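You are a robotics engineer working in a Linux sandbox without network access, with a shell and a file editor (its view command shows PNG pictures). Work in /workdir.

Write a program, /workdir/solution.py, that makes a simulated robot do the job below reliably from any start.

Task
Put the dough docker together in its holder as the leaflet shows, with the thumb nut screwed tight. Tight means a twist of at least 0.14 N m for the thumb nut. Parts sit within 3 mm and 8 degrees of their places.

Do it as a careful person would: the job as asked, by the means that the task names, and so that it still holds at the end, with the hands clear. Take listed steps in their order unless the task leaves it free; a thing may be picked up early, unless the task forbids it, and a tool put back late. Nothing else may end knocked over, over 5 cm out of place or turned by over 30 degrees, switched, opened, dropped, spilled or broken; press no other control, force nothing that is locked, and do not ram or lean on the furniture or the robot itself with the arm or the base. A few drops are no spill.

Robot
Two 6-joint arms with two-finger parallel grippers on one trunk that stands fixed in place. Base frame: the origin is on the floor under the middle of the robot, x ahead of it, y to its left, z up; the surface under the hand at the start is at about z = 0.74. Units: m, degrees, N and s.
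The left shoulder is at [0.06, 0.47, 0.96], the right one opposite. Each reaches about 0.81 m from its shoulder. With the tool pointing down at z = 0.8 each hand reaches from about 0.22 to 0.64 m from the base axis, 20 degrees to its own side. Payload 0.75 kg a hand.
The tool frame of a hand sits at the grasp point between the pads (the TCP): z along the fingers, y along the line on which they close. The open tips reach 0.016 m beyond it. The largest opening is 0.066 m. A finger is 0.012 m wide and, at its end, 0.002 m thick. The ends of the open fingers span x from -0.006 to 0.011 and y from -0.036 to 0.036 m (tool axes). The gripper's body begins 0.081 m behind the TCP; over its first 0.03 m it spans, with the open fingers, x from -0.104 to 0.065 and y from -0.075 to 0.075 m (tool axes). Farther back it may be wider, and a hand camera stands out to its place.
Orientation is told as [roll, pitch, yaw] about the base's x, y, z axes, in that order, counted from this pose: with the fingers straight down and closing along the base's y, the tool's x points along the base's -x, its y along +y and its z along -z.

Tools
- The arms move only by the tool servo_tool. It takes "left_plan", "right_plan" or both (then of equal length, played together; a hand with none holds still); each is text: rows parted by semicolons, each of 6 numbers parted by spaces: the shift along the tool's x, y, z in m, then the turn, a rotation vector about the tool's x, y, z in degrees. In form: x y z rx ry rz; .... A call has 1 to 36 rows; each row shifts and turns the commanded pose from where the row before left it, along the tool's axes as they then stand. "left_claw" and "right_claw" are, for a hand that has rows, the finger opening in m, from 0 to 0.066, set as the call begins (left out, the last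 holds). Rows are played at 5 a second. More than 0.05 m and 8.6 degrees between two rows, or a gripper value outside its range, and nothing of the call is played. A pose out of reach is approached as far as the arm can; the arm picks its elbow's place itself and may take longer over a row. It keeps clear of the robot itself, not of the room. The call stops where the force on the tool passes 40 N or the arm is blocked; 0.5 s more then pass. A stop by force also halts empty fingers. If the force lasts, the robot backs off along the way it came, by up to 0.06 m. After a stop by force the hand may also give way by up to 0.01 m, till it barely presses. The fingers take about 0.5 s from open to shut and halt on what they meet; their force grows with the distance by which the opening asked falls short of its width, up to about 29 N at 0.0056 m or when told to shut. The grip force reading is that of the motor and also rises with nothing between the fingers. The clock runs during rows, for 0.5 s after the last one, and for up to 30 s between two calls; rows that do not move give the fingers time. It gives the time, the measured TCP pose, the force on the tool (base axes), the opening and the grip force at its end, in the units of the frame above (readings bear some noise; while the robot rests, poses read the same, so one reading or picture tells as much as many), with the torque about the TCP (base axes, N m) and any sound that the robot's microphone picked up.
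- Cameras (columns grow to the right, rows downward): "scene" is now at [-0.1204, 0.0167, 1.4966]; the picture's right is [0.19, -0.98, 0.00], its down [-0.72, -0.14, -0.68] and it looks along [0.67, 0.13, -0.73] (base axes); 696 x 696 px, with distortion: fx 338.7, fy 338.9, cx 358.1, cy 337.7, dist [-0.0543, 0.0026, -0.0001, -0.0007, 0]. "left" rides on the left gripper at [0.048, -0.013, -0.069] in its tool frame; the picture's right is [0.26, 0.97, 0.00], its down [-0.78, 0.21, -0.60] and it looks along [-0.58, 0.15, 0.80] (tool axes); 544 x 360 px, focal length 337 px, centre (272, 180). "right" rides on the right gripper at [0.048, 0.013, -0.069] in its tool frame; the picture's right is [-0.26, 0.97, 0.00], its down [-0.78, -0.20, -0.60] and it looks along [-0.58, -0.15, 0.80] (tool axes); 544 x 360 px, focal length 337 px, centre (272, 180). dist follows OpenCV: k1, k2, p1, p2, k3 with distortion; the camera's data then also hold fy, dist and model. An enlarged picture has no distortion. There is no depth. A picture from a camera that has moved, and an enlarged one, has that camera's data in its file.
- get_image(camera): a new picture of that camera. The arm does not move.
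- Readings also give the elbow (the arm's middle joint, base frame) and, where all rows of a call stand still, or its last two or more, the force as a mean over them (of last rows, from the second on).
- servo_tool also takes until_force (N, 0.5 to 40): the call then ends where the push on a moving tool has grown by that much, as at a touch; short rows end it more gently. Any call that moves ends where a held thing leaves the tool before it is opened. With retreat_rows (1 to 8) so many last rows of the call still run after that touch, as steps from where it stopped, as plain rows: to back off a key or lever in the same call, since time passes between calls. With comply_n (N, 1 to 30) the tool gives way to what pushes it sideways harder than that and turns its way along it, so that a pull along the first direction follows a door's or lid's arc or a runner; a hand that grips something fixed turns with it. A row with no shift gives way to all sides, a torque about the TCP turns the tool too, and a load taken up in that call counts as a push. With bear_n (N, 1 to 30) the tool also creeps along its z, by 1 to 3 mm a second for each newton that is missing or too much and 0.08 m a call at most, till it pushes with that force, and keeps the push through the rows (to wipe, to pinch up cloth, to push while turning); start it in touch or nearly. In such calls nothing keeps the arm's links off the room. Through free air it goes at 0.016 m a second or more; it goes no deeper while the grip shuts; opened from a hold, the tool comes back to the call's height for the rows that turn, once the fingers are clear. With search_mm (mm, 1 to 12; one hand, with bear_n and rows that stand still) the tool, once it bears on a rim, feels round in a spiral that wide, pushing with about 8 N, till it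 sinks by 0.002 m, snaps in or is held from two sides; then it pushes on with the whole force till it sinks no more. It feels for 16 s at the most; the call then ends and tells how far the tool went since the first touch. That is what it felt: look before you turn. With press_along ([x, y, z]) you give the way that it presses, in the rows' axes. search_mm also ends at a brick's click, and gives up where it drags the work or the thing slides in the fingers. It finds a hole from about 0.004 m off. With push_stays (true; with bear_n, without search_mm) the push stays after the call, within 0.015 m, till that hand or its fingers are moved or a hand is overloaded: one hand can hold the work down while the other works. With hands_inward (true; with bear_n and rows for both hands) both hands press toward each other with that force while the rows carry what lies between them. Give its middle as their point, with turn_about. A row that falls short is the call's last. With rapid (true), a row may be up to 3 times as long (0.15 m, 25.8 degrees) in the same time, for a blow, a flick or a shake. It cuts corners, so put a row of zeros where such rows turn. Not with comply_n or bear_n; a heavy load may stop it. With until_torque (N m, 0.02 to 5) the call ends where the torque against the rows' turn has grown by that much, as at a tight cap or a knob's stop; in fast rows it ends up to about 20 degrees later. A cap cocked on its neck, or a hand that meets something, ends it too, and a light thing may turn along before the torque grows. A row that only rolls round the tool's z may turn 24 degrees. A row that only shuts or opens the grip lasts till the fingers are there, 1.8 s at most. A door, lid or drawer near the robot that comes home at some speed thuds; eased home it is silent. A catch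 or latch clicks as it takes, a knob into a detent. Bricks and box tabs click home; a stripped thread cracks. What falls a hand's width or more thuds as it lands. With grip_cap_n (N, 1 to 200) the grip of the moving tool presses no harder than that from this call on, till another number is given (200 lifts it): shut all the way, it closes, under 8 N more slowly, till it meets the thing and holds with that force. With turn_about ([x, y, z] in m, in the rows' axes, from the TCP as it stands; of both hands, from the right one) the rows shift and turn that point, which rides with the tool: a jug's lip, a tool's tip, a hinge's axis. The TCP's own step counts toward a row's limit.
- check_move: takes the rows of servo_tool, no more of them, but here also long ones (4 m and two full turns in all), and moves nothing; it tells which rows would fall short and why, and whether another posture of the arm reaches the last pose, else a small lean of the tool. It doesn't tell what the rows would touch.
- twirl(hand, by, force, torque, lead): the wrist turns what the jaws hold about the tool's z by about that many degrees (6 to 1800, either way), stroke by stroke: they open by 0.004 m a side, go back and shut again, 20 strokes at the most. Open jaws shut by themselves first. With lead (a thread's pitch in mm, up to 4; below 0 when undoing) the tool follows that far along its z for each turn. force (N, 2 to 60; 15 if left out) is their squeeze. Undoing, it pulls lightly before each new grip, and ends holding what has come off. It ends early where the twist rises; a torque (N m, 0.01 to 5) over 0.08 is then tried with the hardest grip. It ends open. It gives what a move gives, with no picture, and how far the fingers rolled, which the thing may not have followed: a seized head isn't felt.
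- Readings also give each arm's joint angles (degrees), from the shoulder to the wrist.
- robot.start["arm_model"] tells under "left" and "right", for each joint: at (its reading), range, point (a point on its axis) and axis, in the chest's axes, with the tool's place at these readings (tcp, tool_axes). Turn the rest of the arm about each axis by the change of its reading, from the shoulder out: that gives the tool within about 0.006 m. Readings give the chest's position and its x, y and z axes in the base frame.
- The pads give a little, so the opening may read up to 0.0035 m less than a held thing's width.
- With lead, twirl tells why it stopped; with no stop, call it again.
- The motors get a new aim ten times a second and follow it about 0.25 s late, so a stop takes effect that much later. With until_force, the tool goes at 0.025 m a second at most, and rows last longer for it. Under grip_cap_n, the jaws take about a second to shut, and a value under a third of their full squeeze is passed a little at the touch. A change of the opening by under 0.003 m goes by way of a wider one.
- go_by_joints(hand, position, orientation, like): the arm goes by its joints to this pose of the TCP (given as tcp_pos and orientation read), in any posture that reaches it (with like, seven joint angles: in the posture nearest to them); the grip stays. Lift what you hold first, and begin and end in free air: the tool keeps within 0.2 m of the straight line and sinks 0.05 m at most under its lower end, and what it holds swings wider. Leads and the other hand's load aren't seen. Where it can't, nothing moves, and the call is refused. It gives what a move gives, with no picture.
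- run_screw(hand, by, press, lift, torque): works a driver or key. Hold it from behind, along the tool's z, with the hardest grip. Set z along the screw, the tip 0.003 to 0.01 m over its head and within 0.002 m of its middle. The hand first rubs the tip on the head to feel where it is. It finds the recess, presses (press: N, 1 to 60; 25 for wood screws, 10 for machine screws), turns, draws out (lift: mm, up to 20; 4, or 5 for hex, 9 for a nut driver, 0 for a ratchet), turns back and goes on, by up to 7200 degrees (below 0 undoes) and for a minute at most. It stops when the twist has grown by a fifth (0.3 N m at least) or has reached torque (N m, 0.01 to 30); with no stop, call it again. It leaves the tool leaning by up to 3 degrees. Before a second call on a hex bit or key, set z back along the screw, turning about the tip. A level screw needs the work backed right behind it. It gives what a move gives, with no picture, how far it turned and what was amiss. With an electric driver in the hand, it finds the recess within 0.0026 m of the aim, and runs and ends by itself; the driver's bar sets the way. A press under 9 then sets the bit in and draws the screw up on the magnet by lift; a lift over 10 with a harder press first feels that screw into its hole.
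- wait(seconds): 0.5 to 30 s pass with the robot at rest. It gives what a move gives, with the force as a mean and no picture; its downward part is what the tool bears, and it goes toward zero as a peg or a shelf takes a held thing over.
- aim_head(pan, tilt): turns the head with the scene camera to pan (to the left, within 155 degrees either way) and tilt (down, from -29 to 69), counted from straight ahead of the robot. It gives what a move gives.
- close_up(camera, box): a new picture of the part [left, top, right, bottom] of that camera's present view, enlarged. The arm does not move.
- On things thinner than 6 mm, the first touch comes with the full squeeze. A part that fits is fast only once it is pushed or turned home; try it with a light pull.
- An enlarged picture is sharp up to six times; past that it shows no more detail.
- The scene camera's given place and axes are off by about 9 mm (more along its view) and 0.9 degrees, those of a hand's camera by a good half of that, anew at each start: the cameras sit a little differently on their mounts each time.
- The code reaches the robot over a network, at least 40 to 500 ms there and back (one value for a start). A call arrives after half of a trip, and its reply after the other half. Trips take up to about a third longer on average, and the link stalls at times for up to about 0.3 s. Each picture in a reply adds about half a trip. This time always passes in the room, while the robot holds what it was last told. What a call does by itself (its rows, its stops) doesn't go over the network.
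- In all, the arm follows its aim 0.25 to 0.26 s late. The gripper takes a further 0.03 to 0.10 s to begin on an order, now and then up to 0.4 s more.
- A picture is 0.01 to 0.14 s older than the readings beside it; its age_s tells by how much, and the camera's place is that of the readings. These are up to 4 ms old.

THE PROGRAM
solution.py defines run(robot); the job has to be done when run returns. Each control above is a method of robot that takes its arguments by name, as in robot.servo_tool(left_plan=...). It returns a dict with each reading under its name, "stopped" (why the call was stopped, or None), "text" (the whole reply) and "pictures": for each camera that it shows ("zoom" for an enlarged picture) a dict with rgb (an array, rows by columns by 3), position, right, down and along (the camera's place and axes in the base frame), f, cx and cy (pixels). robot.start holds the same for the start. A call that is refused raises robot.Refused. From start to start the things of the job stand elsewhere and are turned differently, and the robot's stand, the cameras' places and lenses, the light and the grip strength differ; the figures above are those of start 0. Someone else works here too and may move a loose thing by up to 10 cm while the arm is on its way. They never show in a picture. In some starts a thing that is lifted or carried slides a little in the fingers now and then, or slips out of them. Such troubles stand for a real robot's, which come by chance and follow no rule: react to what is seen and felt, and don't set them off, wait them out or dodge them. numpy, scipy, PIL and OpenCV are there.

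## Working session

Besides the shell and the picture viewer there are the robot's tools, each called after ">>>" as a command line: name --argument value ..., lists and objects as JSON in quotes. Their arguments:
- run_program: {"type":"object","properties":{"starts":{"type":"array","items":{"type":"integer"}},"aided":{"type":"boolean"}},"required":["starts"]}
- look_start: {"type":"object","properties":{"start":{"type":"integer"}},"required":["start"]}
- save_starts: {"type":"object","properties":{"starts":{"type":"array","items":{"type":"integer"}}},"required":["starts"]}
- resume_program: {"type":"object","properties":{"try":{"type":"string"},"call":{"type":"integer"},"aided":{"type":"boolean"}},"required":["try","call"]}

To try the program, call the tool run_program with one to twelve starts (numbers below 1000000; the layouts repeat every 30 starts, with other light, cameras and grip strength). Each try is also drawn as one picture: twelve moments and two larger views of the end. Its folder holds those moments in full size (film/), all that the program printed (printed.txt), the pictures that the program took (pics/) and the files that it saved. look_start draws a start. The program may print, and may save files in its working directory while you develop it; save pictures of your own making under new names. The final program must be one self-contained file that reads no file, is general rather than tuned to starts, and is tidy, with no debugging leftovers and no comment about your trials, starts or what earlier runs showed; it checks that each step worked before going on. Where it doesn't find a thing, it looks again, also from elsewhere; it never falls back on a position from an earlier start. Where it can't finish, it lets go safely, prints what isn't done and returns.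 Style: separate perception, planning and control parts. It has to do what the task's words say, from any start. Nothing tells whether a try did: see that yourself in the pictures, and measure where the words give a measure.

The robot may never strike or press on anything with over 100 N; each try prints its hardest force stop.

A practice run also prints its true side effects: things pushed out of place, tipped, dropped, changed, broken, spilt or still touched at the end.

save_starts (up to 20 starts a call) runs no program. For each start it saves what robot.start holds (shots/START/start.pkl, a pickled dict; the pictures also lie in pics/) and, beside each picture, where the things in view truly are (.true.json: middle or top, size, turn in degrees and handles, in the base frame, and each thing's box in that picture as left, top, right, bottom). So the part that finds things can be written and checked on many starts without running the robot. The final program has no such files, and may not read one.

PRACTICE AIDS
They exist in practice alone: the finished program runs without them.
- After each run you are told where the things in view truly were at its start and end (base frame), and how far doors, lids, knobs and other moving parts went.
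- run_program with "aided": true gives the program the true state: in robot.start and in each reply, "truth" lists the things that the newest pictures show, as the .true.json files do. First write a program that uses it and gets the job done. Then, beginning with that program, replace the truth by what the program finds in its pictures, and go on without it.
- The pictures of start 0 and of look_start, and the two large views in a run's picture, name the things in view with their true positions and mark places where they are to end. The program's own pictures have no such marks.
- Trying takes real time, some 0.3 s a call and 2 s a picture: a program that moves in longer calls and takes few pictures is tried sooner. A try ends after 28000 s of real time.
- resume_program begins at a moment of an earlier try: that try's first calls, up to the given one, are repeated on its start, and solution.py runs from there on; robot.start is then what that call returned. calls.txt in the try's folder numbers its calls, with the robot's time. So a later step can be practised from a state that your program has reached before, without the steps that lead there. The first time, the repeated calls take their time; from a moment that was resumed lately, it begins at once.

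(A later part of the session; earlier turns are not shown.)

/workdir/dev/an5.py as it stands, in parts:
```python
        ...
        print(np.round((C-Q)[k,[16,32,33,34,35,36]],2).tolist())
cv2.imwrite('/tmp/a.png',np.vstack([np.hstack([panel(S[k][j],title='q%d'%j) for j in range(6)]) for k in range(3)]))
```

```bash
cd /workdir
mkdir -p dev/src; cat > dev/src/10_geometry.py <<'E'
"""Assemble the dough docker on its upright axle and screw the thumb nut tight."""
import itertools
from dataclasses import dataclass, field

import cv2
import numpy as np
from scipy.ndimage import gaussian_filter1d
from scipy.spatial.transform import Rotation

# ======================================================================================
# Geometry: poses, the arms' kinematics and the shapes of the things (metres, radians)
# ======================================================================================

MM = 0.001
DEG = np.pi / 180
EX, EY, UP = np.eye(3)
TOOL_DOWN = np.diag([-1.0, 1.0, -1.0])
HANDS = ("left", "right")
TABLE_Z = 0.74


def vec(*values):
    return np.array(values, float)


def unit(v):
    return v / (np.linalg.norm(v, axis=-1, keepdims=True) + 1e-12)


def norm(v):
    return float(np.linalg.norm(v))


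def turn(rotvec):
    return cv2.Rodrigues(np.asarray(rotvec, float))[0]


def rotvec(matrix):
    return Rotation.from_matrix(matrix).as_rotvec()


def rot_z(angle):
    c, s = np.cos(angle), np.sin(angle)
    return np.array([[c, -s, 0], [s, c, 0], [0, 0, 1]])


def rot_y(angle):
    c, s = np.cos(angle), np.sin(angle)
    return np.array([[c, 0, s], [0, 1, 0], [-s, 0, c]])


def turn_between(a, b):
    """The smallest rotation that takes the unit vector a to b."""
    axis = np.cross(a, b)
    return turn(unit(axis) * np.arctan2(norm(axis), a @ b))


def angle_between(a, b):
    return float(np.arccos(np.clip(unit(a) @ unit(b), -1, 1)))


def wrap(angle, period=2 * np.pi):
    return (angle + period / 2) % period - period / 2


def radial(angles):
    return np.stack([np.cos(angles), np.sin(angles), np.zeros_like(angles)], -1)


@dataclass(frozen=True)
class Pose:
    p: np.ndarray
    R: np.ndarray = field(default_factory=lambda: np.eye(3))

    def __matmul__(self, other):
        return Pose(self.p + self.R @ other.p, self.R @ other.R)

    def inverse(self):
        return Pose(-self.R.T @ self.p, self.R.T)

    def out(self, points):
        """Points given in this frame, in the parent frame."""
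        return points @ self.R.T + self.p

    def into(self, points):
        """Points given in the parent frame, in this frame."""
        return (points - self.p) @ self.R

    def shifted(self, shift):
        return Pose(self.p + shift, self.R)

    def turned(self, rotation, pivot):
        return Pose(pivot + rotation @ (self.p - pivot), rotation @ self.R)

    def toward(self, other, share):
        return Pose(self.p + share * (other.p - self.p), self.R @ turn(share * rotvec(self.R.T @ other.R)))

    @property
    def axis(self):
        return self.R[:, 2]

    @property
    def yaw(self):
        return float(np.arctan2(self.R[1, 0], self.R[0, 0]))


class Kinematics:
    """Waist, shoulder, elbow and a three-joint wrist; all angles are zero with the arm straight up."""

    LOW = vec(-175, -92.7, 0, -175, 0, -175) * DEG
    HIGH = vec(175, 81.3, 166.7, 175, 126, 175) * DEG

    def __init__(self, model, chest):
        points = np.array(model["point"]) + chest
        self.shoulder = points[1]
        self.upper = norm(points[3] - points[1])
        self.fore = norm(points[5] - points[3])
        self.hand = norm(model["tcp"] + chest - points[5])

    def links(self, q):
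        """The elbow, the wrist and the tool's pose."""
        plane = rot_z(q[0])
        elbow = self.shoulder + self.upper * (plane @ rot_y(q[1]))[:, 2]
        fore = plane @ rot_y(q[1] + q[2])
        wrist = elbow + self.fore * fore[:, 2]
        tool = fore @ rot_z(q[3]) @ rot_y(q[4]) @ rot_z(q[5])
        return elbow, wrist, Pose(wrist + self.hand * tool[:, 2], tool)

    def forward(self, q):
        return self.links(q)[2]

    def inverse(self, pose):
        """Joint angles for a tool pose; the elbow comes out straight where it is out of reach."""
        w = pose.p - self.hand * pose.axis - self.shoulder
        cosine = (w @ w - self.upper ** 2 - self.fore ** 2) / (2 * self.upper * self.fore)
        elbow = np.arccos(np.clip(cosine, -1, 1))
        waist = np.arctan2(w[1], w[0])
        shoulder = np.arctan2(np.hypot(w[0], w[1]), w[2]) - np.arctan2(
            self.fore * np.sin(elbow), self.upper + self.fore * np.cos(elbow))
        m = (rot_z(waist) @ rot_y(shoulder + elbow)).T @ pose.R
        return vec(waist, shoulder, elbow, np.arctan2(m[1, 2], m[0, 2]),
                   np.arccos(np.clip(m[2, 2], -1, 1)), np.arctan2(m[2, 1], -m[2, 0]))


@dataclass(frozen=True)
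class Kind:
    """A kind of loose part. Its frame lies in its middle, with z along the bore."""
    name: str
    radius: float
    height: float
    channel: str
    period: float = 0.0


BUSH = Kind("end bush", 13.5 * MM, 11 * MM, "red")
SPACER = Kind("wheel spacer", 10 * MM, 10 * MM, "blue")
WHEEL = Kind("pin wheel", 28 * MM, 12 * MM, "grey", 30 * DEG)
NUT = Kind("thumb nut", 14.5 * MM, 20 * MM, "grey", 45 * DEG)
KINDS = (BUSH, SPACER, WHEEL, NUT)
LEAFLET_ORDER = (BUSH, WHEEL) + (SPACER, WHEEL) * 5 + (BUSH,)

BORE_RADIUS = 4.3 * MM
HUB_RADIUS = 16 * MM
AXLE_RADIUS = 4 * MM
AXLE_TOP = 193 * MM
COLLAR_TOP = 39 * MM
FINGER_END = vec(1.85, 0, 16) * MM
FULL_OPENING = 66 * MM
E
cat > dev/src/20_outline.py <<'E'


# ======================================================================================
# Perception: pictures, and fitting the outlines of known shapes to their edges
# ======================================================================================

class View:
    """A picture with its camera; the camera's frame has x to the right, y down and z along the view."""

    def __init__(self, picture, pose):
        self.rgb = np.asarray(picture["rgb"])
        self.pose = pose
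        self.f = picture["f"]
        self.centre = vec(picture["cx"], picture["cy"])
        self.size = vec(self.rgb.shape[1], self.rgb.shape[0])
        self.distortion = picture["dist"][:2] if "dist" in picture else (0.0, 0.0)
        self._channels = {}

    @staticmethod
    def given_pose(picture):
        axes = np.array([picture["right"], picture["down"], picture["along"]]).T
        return Pose(np.array(picture["position"], float), Rotation.from_matrix(axes).as_matrix())

    def project(self, points):
        local = self.pose.into(points)
        xy = local[..., :2] / np.maximum(local[..., 2:], 1e-4)
        r2 = np.minimum((xy ** 2).sum(-1, keepdims=True), 4.0)
        return self.centre + self.f * xy * (1 + self.distortion[0] * r2 + self.distortion[1] * r2 ** 2)

    def ray(self, pixel):
        xy = (np.asarray(pixel) - self.centre) / self.f
        return unit(self.pose.R @ vec(xy[0], xy[1], 1))

    def scale(self, point):
        """Pixels to a metre at that point."""
        return self.f / max(self.pose.into(point)[2], 1e-3)

    def shows(self, pixels, border=3.0):
        return ((pixels > border) & (pixels < self.size - border)).all(-1)

    def channel(self, name):
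        if name not in self._channels:
            r, g, b = self.rgb.astype(np.float32).transpose(2, 0, 1)
            self._channels[name] = {"grey": (r + g + b) / 3, "red": r - (g + b) / 2, "blue": b - r}[name]
        return self._channels[name]


def sample(image, pixels):
    """The image's values at pixel places given as an array of rows by columns by two."""
    place = (pixels - 0.5).astype(np.float32)
    return cv2.remap(image, place[..., 0], place[..., 1], cv2.INTER_LINEAR, borderMode=cv2.BORDER_REPLICATE)


@dataclass
class Outline:
    """Points on the edges of a shape. A sign of 1 means that the picture's value falls outward, 0 either way."""
    points: np.ndarray
    tangents: np.ndarray
    outward: np.ndarray
    signs: np.ndarray
    groups: np.ndarray

    @staticmethod
    def of(points, tangents, outward, sign, group):
        n = len(points)
        return Outline(points, np.broadcast_to(tangents, (n, 3)), np.broadcast_to(outward, (n, 3)),
                       np.full(n, sign), np.full(n, group, object))

    @staticmethod
    def joined(outlines):
        return Outline(*[np.concatenate(x) for x in zip(*[vars(o).values() for o in outlines])])

    def where(self, keep):
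        return Outline(*[x[keep] for x in vars(self).values()])

    def seen(self, view, pose):
        """The points' pixels and the outward normals there."""
        pixels = view.project(pose.out(self.points))
        along = unit(view.project(pose.out(self.points + 1e-4 * self.tangents)) - pixels)
        out = view.project(pose.out(self.points + 1e-4 * self.outward)) - pixels
        normals = np.stack([-along[:, 1], along[:, 0]], 1)
        return pixels, normals * np.where((normals * out).sum(1) < 0, -1, 1)[:, None]


def circle(radius, z, count, sign, group):
    out = radial(np.arange(count) * 2 * np.pi / count)
    return Outline.of(radius * out + z * UP, np.cross(UP, out), out, sign, group)


def line(a, b, outward, count, sign, group):
    return Outline.of(np.linspace(a, b, count), unit(b - a), outward, sign, group)


def rod_sides(a, b, radius_a, radius_b, eye, count, sign, group):
    """The two flanks of a round rod from a to b, as seen from the eye."""
    axis = unit(b - a)
    off = eye - a - axis * ((eye - a) @ axis)
    if norm(off) < 1.2 * max(radius_a, radius_b):
        return line(a, b, EX, 0, sign, group)
    lean = (radius_a + radius_b) / 2 / norm(off)
    outs = [unit(off) * lean + side * np.cross(axis, unit(off)) * np.sqrt(1 - lean ** 2) for side in (1, -1)]
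    return Outline.joined([line(a + radius_a * o, b + radius_b * o, o, count, sign, group) for o in outs])


def facing(outline, eye, least=0.0, most=1.0):
    """Those points of a circle whose outward direction faces the eye by a cosine in that range."""
    toward = unit((eye - outline.points) * vec(1, 1, 0))
    cosine = (toward * outline.outward).sum(1)
    return outline.where((cosine >= least) & (cosine <= most))


def find_edges(image, pixels, normals, signs, reach, blur):
    """For each point, the way along its normal to the best edge within reach, and that edge's contrast."""
    steps = np.arange(-np.ceil(reach + 3 * blur), np.ceil(reach + 3 * blur) + 0.1, 0.5)
    across = np.stack([normals[:, 1], -normals[:, 0]], 1)
    places = pixels[:, None] + steps[None, :, None] * normals[:, None]
    profile = np.mean([sample(image, places + k * blur * across[:, None]) for k in (-1.5, -0.5, 0.5, 1.5)], 0)
    slope = -gaussian_filter1d(profile, 2 * blur, axis=1, order=1, mode="nearest") * 5 * blur
    slope = np.where(signs[:, None] == 0, np.abs(slope), slope * signs[:, None])
    peaks = (slope >= np.roll(slope, 1, 1)) & (slope > np.roll(slope, -1, 1)) & (np.abs(steps) <= reach)
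    merit = peaks * np.sqrt(np.maximum(slope, 0)) * np.exp(-0.7 * (steps / reach) ** 2)
    best = np.clip(merit.argmax(1), 1, len(steps) - 2)
    rows = np.arange(len(best))
    before, at, after = slope[rows, best - 1], slope[rows, best], slope[rows, best + 1]
    fine = np.clip(0.5 * (before - after) / np.minimum(before - 2 * at + after, -1e-6), -1, 1)
    return steps[best] + 0.5 * fine, np.where(merit[rows, best] > 0, at, 0.0)


@dataclass
class Fit:
    """A fitted pose, the share of the outline that lies on edges, and the same by group."""
    pose: Pose
    support: float
    groups: dict
    covariance: np.ndarray = None


FAINT_EDGE = 4.0


def visible_outline(view, shape, pose, hidden):
    outline = shape(pose.into(view.pose.p))
    pixels, normals = outline.seen(view, pose)
    keep = view.shows(pixels)
    if hidden is not None:
        keep &= ~hidden(view, pixels)
    return outline.where(keep), pixels[keep], normals[keep]


def fit_outline(views, shape, channel, pose, spread, reaches, prior=None, pivot=None, hidden=None, tolerance=0.3 * MM):
    """Move a shape from `pose` till its outline lies on the edges of all views.

    shape(eye) gives the outline as seen from a point in its own frame. spread holds how far the shift and
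    the turn (about `pivot`) may plausibly be from `prior`; reaches are the search distances, pass by pass.
    """
    prior = prior or pose
    pivot = prior.p if pivot is None else pivot
    stiffness = np.diag(1 / np.asarray(spread, float) ** 2)
    fit = Fit(pose, 0.0, {})
    for reach in reaches:
        centre = pose.out(prior.into(pivot))
        rows, gaps, contrast, groups, slack = [], [], [], [], []
        for view in views:
            outline, pixels, normals = visible_outline(view, shape, pose, hidden)
            if len(pixels) < 6:
                continue
            points = pose.out(outline.points)
            scale = view.scale(points.mean(0))
            blur = np.clip(0.13 * MM * scale, 0.8, 2.0)
            offsets, strength = find_edges(view.channel(channel), pixels, normals, outline.signs,
                                           max(reach * scale, 1.5), blur)
            drift = np.stack([((view.project(points + 1e-5 * e) - pixels) * normals).sum(1) for e in np.eye(3)], 1)
            drift /= 1e-5 * scale
            rows.append(np.hstack([drift, np.cross(points - centre, drift)]))
            gaps.append(offsets / scale)
            contrast.append(strength)
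            groups.append(outline.groups)
            slack.append(np.full(len(pixels), max(tolerance, 0.8 / scale)))
        if not rows:
            return fit
        rows, gaps, contrast, groups, slack = map(np.concatenate, (rows, gaps, contrast, groups, slack))
        trust = contrast ** 2 / (contrast ** 2 + (2 * FAINT_EDGE) ** 2)
        state = np.r_[centre - pivot, rotvec(pose.R @ prior.R.T)]
        step = np.zeros(6)
        for width in (reach, reach / 2, reach / 3, reach / 4):
            weight = trust / (1 + ((gaps - rows @ step) / np.maximum(width, slack / 2)) ** 2) ** 2 / slack ** 2
            information = rows.T @ (weight[:, None] * rows) + stiffness
            step = np.linalg.solve(information, rows.T @ (weight * gaps) - stiffness @ state)
        pose = pose.turned(turn(step[3:]), centre).shifted(step[:3])
        on_edge = (np.abs(gaps - rows @ step) < slack) & (contrast > FAINT_EDGE)
        fit = Fit(pose, float(on_edge.mean()), {g: float(on_edge[groups == g].mean()) for g in set(groups)},
                  np.linalg.inv(information))
    return fit


def slide_outline(view, shape, channel, poses, radius, grain, hidden=None, faint=6.0):
    """Slide each posed outline over the picture, within `radius`; give (score, pose) of its best place."""
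    scale = view.scale(poses[0].p)
    pitch = max(grain * scale, 1.0)
    smooth = cv2.GaussianBlur(view.channel(channel), (0, 0), max(pitch, 0.8))
    slope = np.stack([cv2.Sobel(smooth, cv2.CV_32F, *d, scale=-max(pitch, 0.8) * 2.5 / 8) for d in ((1, 0), (0, 1))], -1)
    slope /= np.sqrt((slope ** 2).sum(-1, keepdims=True) + faint ** 2)
    slope[:2] = slope[-2:] = slope[:, :2] = slope[:, -2:] = 0
    steps = np.arange(-np.ceil(radius * scale / pitch), np.ceil(radius * scale / pitch) + 1) * pitch
    shifts = np.stack(np.meshgrid(steps, steps), -1).reshape(-1, 2)
    shifts = shifts[np.hypot(*shifts.T) <= radius * scale + pitch]
    found = []
    for pose in poses:
        outline, pixels, normals = visible_outline(view, shape, pose, hidden)
        if len(pixels) < 6:
            continue
        scores = []
        for block in np.array_split(shifts, 1 + len(shifts) // 4000):
            g = sample(slope, pixels[None] + block[:, None])
            across = g[..., 0] * normals[:, 0] + g[..., 1] * normals[:, 1]
            along = g[..., 0] * normals[:, 1] - g[..., 1] * normals[:, 0]
            agree = np.where(outline.signs == 0, across ** 2 - along ** 2,
                             np.maximum(across * outline.signs, -0.3) * np.abs(across) - 0.3 * along ** 2)
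            scores.append(agree.mean(1))
        scores = np.concatenate(scores)
        middle = pose.out(outline.points).mean(0)
        shift = view.pose.R[:, :2] @ shifts[scores.argmax()] / view.scale(middle)
        found.append((float(scores.max()), pose.shifted(shift)))
    return sorted(found, key=lambda item: -item[0])
E
cat > dev/src/22_shapes.py <<'E'


# ---- The outlines of the things ------------------------------------------------------

def finger_corners(opening, side):
    """Corners of one finger: the two at its end on the pad, the one at its back, and the same 50 mm up."""
    y = opening / 2 / MM
    corners = vec((6.75, y, 16), (-3.06, y, 16), (6.75, y + 2, 16),
                  (24.4, y + 4.8, -34), (-20.7, y + 4.8, -34), (17.0, y + 23.2, -34))
    return corners * vec(1, side, 1) * MM


def fingers_shape(opening):
    def shape(eye):
        edges = []
        for side in (1, -1):
            front, rear, back, _, rear_up, back_up = finger_corners(opening, side)
            edges += [line(front + 0.1 * (rear - front), front + 0.9 * (rear - front), UP - side * EY, 12, -1, side),
                      line(rear + 0.04 * (rear_up - rear), rear + 0.6 * (rear_up - rear), -side * EY, 14, -1, side),
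                      line(back + 0.04 * (back_up - back), back + 0.5 * (back_up - back), EX + UP, 14, -1, side)]
        return Outline.joined(edges)
    return shape


def bore_outline(top, eye):
    steep = (eye[2] - top) > 1.1 * np.hypot(eye[0], eye[1])
    inner = circle(BORE_RADIUS, top - 1 * MM, 32, -1, "bore")
    if steep:
        return inner
    return Outline.joined([facing(inner, eye, -1, 0), facing(circle(BORE_RADIUS + MM, top, 32, -1, "bore"), eye, 0.5)])


def ring_shape(kind):
    def shape(eye):
        r, top = kind.radius, kind.height / 2
        oblique = np.hypot(eye[0], eye[1]) > 2.5 * r
        edges = [circle(r - 0.1 * MM, top - 0.3 * MM, 64, 1, "rim"), bore_outline(top, eye)]
        if oblique:
            edges.append(facing(circle(r, -top + 0.4 * MM, 48, 1, "foot"), eye, 0.2))
        return Outline.joined(edges)
    return shape


def wheel_shape(eye):
    top = WHEEL.height / 2
    edges = [circle(HUB_RADIUS - 0.2 * MM, top, 72, 1, "rim"), bore_outline(top, eye)]
    for out in radial(np.arange(12) * WHEEL.period):
        pin = Outline.joined([rod_sides(19 * MM * out, 26.5 * MM * out, 2.6 * MM, 1.7 * MM, eye, 4, 0, "pins")])
        at_top = pin.points + (eye - pin.points) * ((top - pin.points[:, 2:]) / (eye[2] - pin.points[:, 2:]))
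        edges.append(pin.where(np.hypot(at_top[:, 0], at_top[:, 1]) > HUB_RADIUS + 0.5 * MM))
    return Outline.joined(edges)
E
cat > dev/vis.py <<'E'
import glob,pickle,sys
for f in sorted(glob.glob('/workdir/dev/src/*.py')): exec(compile(open(f).read(),f,'exec'))
np.set_printoptions(precision=4,suppress=True,linewidth=160)
def draw(view,shape,pose,crop=None,hidden=None,size=400,im=None,gamma=.8):
    o,P,N=visible_outline(view,shape,pose,hidden)
    if crop is None:
        lo,hi=P.min(0),P.max(0);c=(lo+hi)/2;w=(hi-lo).max()*1.25
    else: c,w=crop
    k=size/w;M=np.array([[k,0,size/2-k*c[0]+(k-1)/2],[0,k,size/2-k*c[1]+(k-1)/2]])
    if im is None:
        im=cv2.warpAffine(np.ascontiguousarray(view.rgb[...,::-1]),M,(size,size),flags=cv2.INTER_CUBIC);im=(255*(im/255.)**gamma).astype(np.uint8)
    for p in P:
        q=(p-c)*k+size/2-.5;cv2.circle(im,(int(q[0]*16),int(q[1]*16)),20,(0,255,0),-1,cv2.LINE_AA,4)
    return im
def label(im,t,row=0):
    cv2.putText(im,t,(3,13+14*row),0,.45,(0,0,0),3,cv2.LINE_AA);cv2.putText(im,t,(3,13+14*row),0,.45,(0,255,255),1,cv2.LINE_AA);return im
def sheet(ims,cols,out='/tmp/a.png'):
    while len(ims)%cols: ims=ims+[np.zeros_like(ims[0])]
    cv2.imwrite(out,np.vstack([np.hstack(ims[i:i+cols]) for i in range(0,len(ims),cols)]))
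def residuals(view,shape,channel,pose,reach=.8*MM):
    o,P,N=visible_outline(view,shape,pose,None);s=view.scale(pose.p)
    d,c=find_edges(view.channel(channel),P,N,o.signs,reach*s,np.clip(.13*MM*s,.8,2))
    return {g:(round(float(np.median(d[(o.groups==g)&(c>4)])/s/MM),2),int(np.median(c[o.groups==g]))) for g in set(o.groups) if ((o.groups==g)&(c>4)).any()}
E
cat > dev/dims.py <<'E'
exec(open('/workdir/dev/vis.py').read())
import json
run='runs/006_start0';L={e['n']:e for e in pickle.load(open(run+'/log.pkl','rb'))};x=pickle.load(open('dev/scenecal0.pkl','rb'))
T=json.load(open('shots/0/pics/000_scene.true.json'))['things'];ims=[]
for n in range(6,12):
    c=dict(L[n]['reply']['cams']['zoom']);c['rgb']=cv2.imread(run+'/n%03d.png'%n)[...,::-1];g=View.given_pose(c);v=View(c,Pose(g.p+x[:3],turn(x[3:])@g.R))
    for t in T:
        K=[k for k in KINDS[:3] if k.name==t['name']]
        if not K or not v.shows(v.project(vec(*t['centre'])),80): continue
        k=K[0];sh=wheel_shape if k is WHEEL else ring_shape(k)
        s=slide_outline(v,sh,k.channel,[Pose(vec(*t['centre']),rot_z(a*DEG)) for a in range(0,30,5)],.005,.5*MM)
        f=fit_outline([v],sh,k.channel,s[0][1],[.003,.003,.0002,.001,.001,.2],[1.5*MM,MM,.7*MM,.7*MM])
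        print(k.name,round(s[0][0],2),np.round((f.pose.p-t['centre'])/MM,1),round(wrap(f.pose.yaw/DEG-t['yaw'],30),1),round(f.support,2),residuals(v,sh,k.channel,f.pose))
        ims.append(draw(v,sh,f.pose,size=260))
sheet(ims[:12],6)
E
python3 dev/dims.py
```

```text
pin wheel 0.63 [ 0.7 -0.4  0. ] 0.5 0.48 {'rim': (0.48, 0), 'bore': (-0.09, 108), 'pins': (-0.02, 64)}
wheel spacer 0.8 [-0.   0.2  0. ] -0.0 0.54 {'rim': (0.19, 78), 'bore': (0.24, 43)}
pin wheel 0.55 [-0.   0.3  0. ] 0.1 0.34 {'rim': (0.55, 0), 'bore': (0.14, 102), 'pins': (-0.06, 42)}
pin wheel 0.78 [ 0.3 -0.1 -0.3] 0.5 0.59 {'rim': (0.65, 0), 'bore': (0.25, 101), 'pins': (0.06, 81)}
wheel spacer 0.97 [-0.6 -0.2 -0.3] 13.0 0.51 {'rim': (0.47, 81), 'bore': (0.24, 46), 'foot': (0.02, 42)}
pin wheel 0.72 [ 0.1  0.3 -0.3] -0.2 0.41 {'rim': (0.6, 0), 'bore': (0.16, 105), 'pins': (0.01, 61)}
wheel spacer 0.98 [-0.3 -0.1 -0.6] -12.0 0.57 {'rim': (0.41, 82), 'bore': (0.11, 48), 'foot': (-0.0, 39)}
end bush 0.98 [-0.  -0.2 -0.3] 5.0 0.53 {'rim': (0.53, 85), 'bore': (0.18, 61), 'foot': (0.06, 20)}
pin wheel 0.79 [ 0.1 -0.1 -0.3] 0.5 0.59 {'rim': (0.61, 0), 'bore': (0.23, 104), 'pins': (0.06, 80)}
pin wheel 0.81 [ 0.3  0.3 -0.3] 0.5 0.55 {'rim': (0.64, 0), 'bore': (0.2, 102), 'pins': (0.02, 75)}
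pin wheel 0.82 [ 0.4  0.3 -0.3] 0.5 0.61 {'rim': (0.56, 0), 'bore': (0.01, 98), 'pins': (0.05, 80)}
pin wheel 0.6 [ 0.6 -0.6  0. ] 0.5 0.47 {'rim': (0.57, 0), 'bore': (-0.03, 102), 'pins': (0.02, 62)}
end bush 0.97 [0.  0.2 0. ] 3.0 0.75 {'rim': (0.3, 88), 'bore': (0.06, 44), 'foot': (0.14, 40)}
wheel spacer 0.98 [-0.3  0.1 -0.3] 3.0 0.59 {'rim': (0.41, 83), 'bore': (0.12, 48), 'foot': (0.02, 38)}
pin wheel 0.56 [0.  0.4 0.3] 0.2 0.36 {'rim': (0.54, 0), 'bore': (0.13, 103), 'pins': (-0.05, 44)}
wheel spacer 0.98 [-0.4 -0.2 -0.3] 13.0 0.57 {'rim': (0.44, 81), 'bore': (0.15, 46), 'foot': (0.03, 42)}
wheel spacer 0.98 [-0.  0.  0.] -6.0 0.48 {'rim': (0.43, 79), 'bore': (0.22, 59), 'foot': (-0.0, 34)}
```

```bash
cd /workdir && ls && ls dev dev/src runs && cat dev/src/10_geometry.py
```

```text
dev
pics
runs
shots
solution.py
start0
dev:
an5.py
ba.py
dims.py
e1.py
e2.py
e3.py
e4.py
e5.py
fing.pkl
fing.py
fing2.py
lib.py
meas.py
mont.py
plot.py
scenecal0.pkl
src
vis.py

dev/src:
10_geometry.py
20_outline.py
22_shapes.py

runs:
002_start0
003_start0
004_start0
005_start0
006_start0
007_start1
007_start3
008_start1
008_start3
"""Assemble the dough docker on its upright axle and screw the thumb nut tight."""
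import itertools
from dataclasses import dataclass, field

import cv2
import numpy as np
from scipy.ndimage import gaussian_filter1d
from scipy.spatial.transform import Rotation

# ======================================================================================
# Geometry: poses, the arms' kinematics and the shapes of the things (metres, radians)
# ======================================================================================

MM = 0.001
DEG = np.pi / 180
EX, EY, UP = np.eye(3)
TOOL_DOWN = np.diag([-1.0, 1.0, -1.0])
HANDS = ("left", "right")
TABLE_Z = 0.74


def vec(*values):
    return np.array(values, float)


def unit(v):
    return v / (np.linalg.norm(v, axis=-1, keepdims=True) + 1e-12)


def norm(v):
    return float(np.linalg.norm(v))


def turn(rotvec):
    return cv2.Rodrigues(np.asarray(rotvec, float))[0]


def rotvec(matrix):
    return Rotation.from_matrix(matrix).as_rotvec()


def rot_z(angle):
    c, s = np.cos(angle), np.sin(angle)
    return np.array([[c, -s, 0], [s, c, 0], [0, 0, 1]])


def rot_y(angle):
    c, s = np.cos(angle), np.sin(angle)
    return np.array([[c, 0, s], [0, 1, 0], [-s, 0, c]])


def turn_between(a, b):
    """The smallest rotation that takes the unit vector a to b."""
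    axis = np.cross(a, b)
    return turn(unit(axis) * np.arctan2(norm(axis), a @ b))


def angle_between(a, b):
    return float(np.arccos(np.clip(unit(a) @ unit(b), -1, 1)))


def wrap(angle, period=2 * np.pi):
    return (angle + period / 2) % period - period / 2


def radial(angles):
    return np.stack([np.cos(angles), np.sin(angles), np.zeros_like(angles)], -1)


@dataclass(frozen=True)
class Pose:
    p: np.ndarray
    R: np.ndarray = field(default_factory=lambda: np.eye(3))

    def __matmul__(self, other):
        return Pose(self.p + self.R @ other.p, self.R @ other.R)

    def inverse(self):
        return Pose(-self.R.T @ self.p, self.R.T)

    def out(self, points):
        """Points given in this frame, in the parent frame."""
        return points @ self.R.T + self.p

    def into(self, points):
        """Points given in the parent frame, in this frame."""
        return (points - self.p) @ self.R

    def shifted(self, shift):
        return Pose(self.p + shift, self.R)

    def turned(self, rotation, pivot):
        return Pose(pivot + rotation @ (self.p - pivot), rotation @ self.R)

    def toward(self, other, share):
        return Pose(self.p + share * (other.p - self.p), self.R @ turn(share * rotvec(self.R.T @ other.R)))

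    @property
    def axis(self):
        return self.R[:, 2]

    @property
    def yaw(self):
        return float(np.arctan2(self.R[1, 0], self.R[0, 0]))


class Kinematics:
    """Waist, shoulder, elbow and a three-joint wrist; all angles are zero with the arm straight up."""

    LOW = vec(-175, -92.7, 0, -175, 0, -175) * DEG
    HIGH = vec(175, 81.3, 166.7, 175, 126, 175) * DEG

    def __init__(self, model, chest):
        points = np.array(model["point"]) + chest
        self.shoulder = points[1]
        self.upper = norm(points[3] - points[1])
        self.fore = norm(points[5] - points[3])
        self.hand = norm(model["tcp"] + chest - points[5])

    def links(self, q):
        """The elbow, the wrist and the tool's pose."""
        plane = rot_z(q[0])
        elbow = self.shoulder + self.upper * (plane @ rot_y(q[1]))[:, 2]
        fore = plane @ rot_y(q[1] + q[2])
        wrist = elbow + self.fore * fore[:, 2]
        tool = fore @ rot_z(q[3]) @ rot_y(q[4]) @ rot_z(q[5])
        return elbow, wrist, Pose(wrist + self.hand * tool[:, 2], tool)

    def forward(self, q):
        return self.links(q)[2]

    def inverse(self, pose):
        """Joint angles for a tool pose; the elbow comes out straight where it is out of reach."""
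        w = pose.p - self.hand * pose.axis - self.shoulder
        cosine = (w @ w - self.upper ** 2 - self.fore ** 2) / (2 * self.upper * self.fore)
        elbow = np.arccos(np.clip(cosine, -1, 1))
        waist = np.arctan2(w[1], w[0])
        shoulder = np.arctan2(np.hypot(w[0], w[1]), w[2]) - np.arctan2(
            self.fore * np.sin(elbow), self.upper + self.fore * np.cos(elbow))
        m = (rot_z(waist) @ rot_y(shoulder + elbow)).T @ pose.R
        return vec(waist, shoulder, elbow, np.arctan2(m[1, 2], m[0, 2]),
                   np.arccos(np.clip(m[2, 2], -1, 1)), np.arctan2(m[2, 1], -m[2, 0]))


@dataclass(frozen=True)
class Kind:
    """A kind of loose part. Its frame lies in its middle, with z along the bore."""
    name: str
    radius: float
    height: float
    channel: str
    period: float = 0.0


BUSH = Kind("end bush", 13.5 * MM, 11 * MM, "red")
SPACER = Kind("wheel spacer", 10 * MM, 10 * MM, "blue")
WHEEL = Kind("pin wheel", 28 * MM, 12 * MM, "grey", 30 * DEG)
NUT = Kind("thumb nut", 14.5 * MM, 20 * MM, "grey", 45 * DEG)
KINDS = (BUSH, SPACER, WHEEL, NUT)
LEAFLET_ORDER = (BUSH, WHEEL) + (SPACER, WHEEL) * 5 + (BUSH,)

BORE_RADIUS = 4.3 * MM
HUB_RADIUS = 16 * MM
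AXLE_RADIUS = 4 * MM
AXLE_TOP = 193 * MM
COLLAR_TOP = 39 * MM
FINGER_END = vec(1.85, 0, 16) * MM
FULL_OPENING = 66 * MM
```

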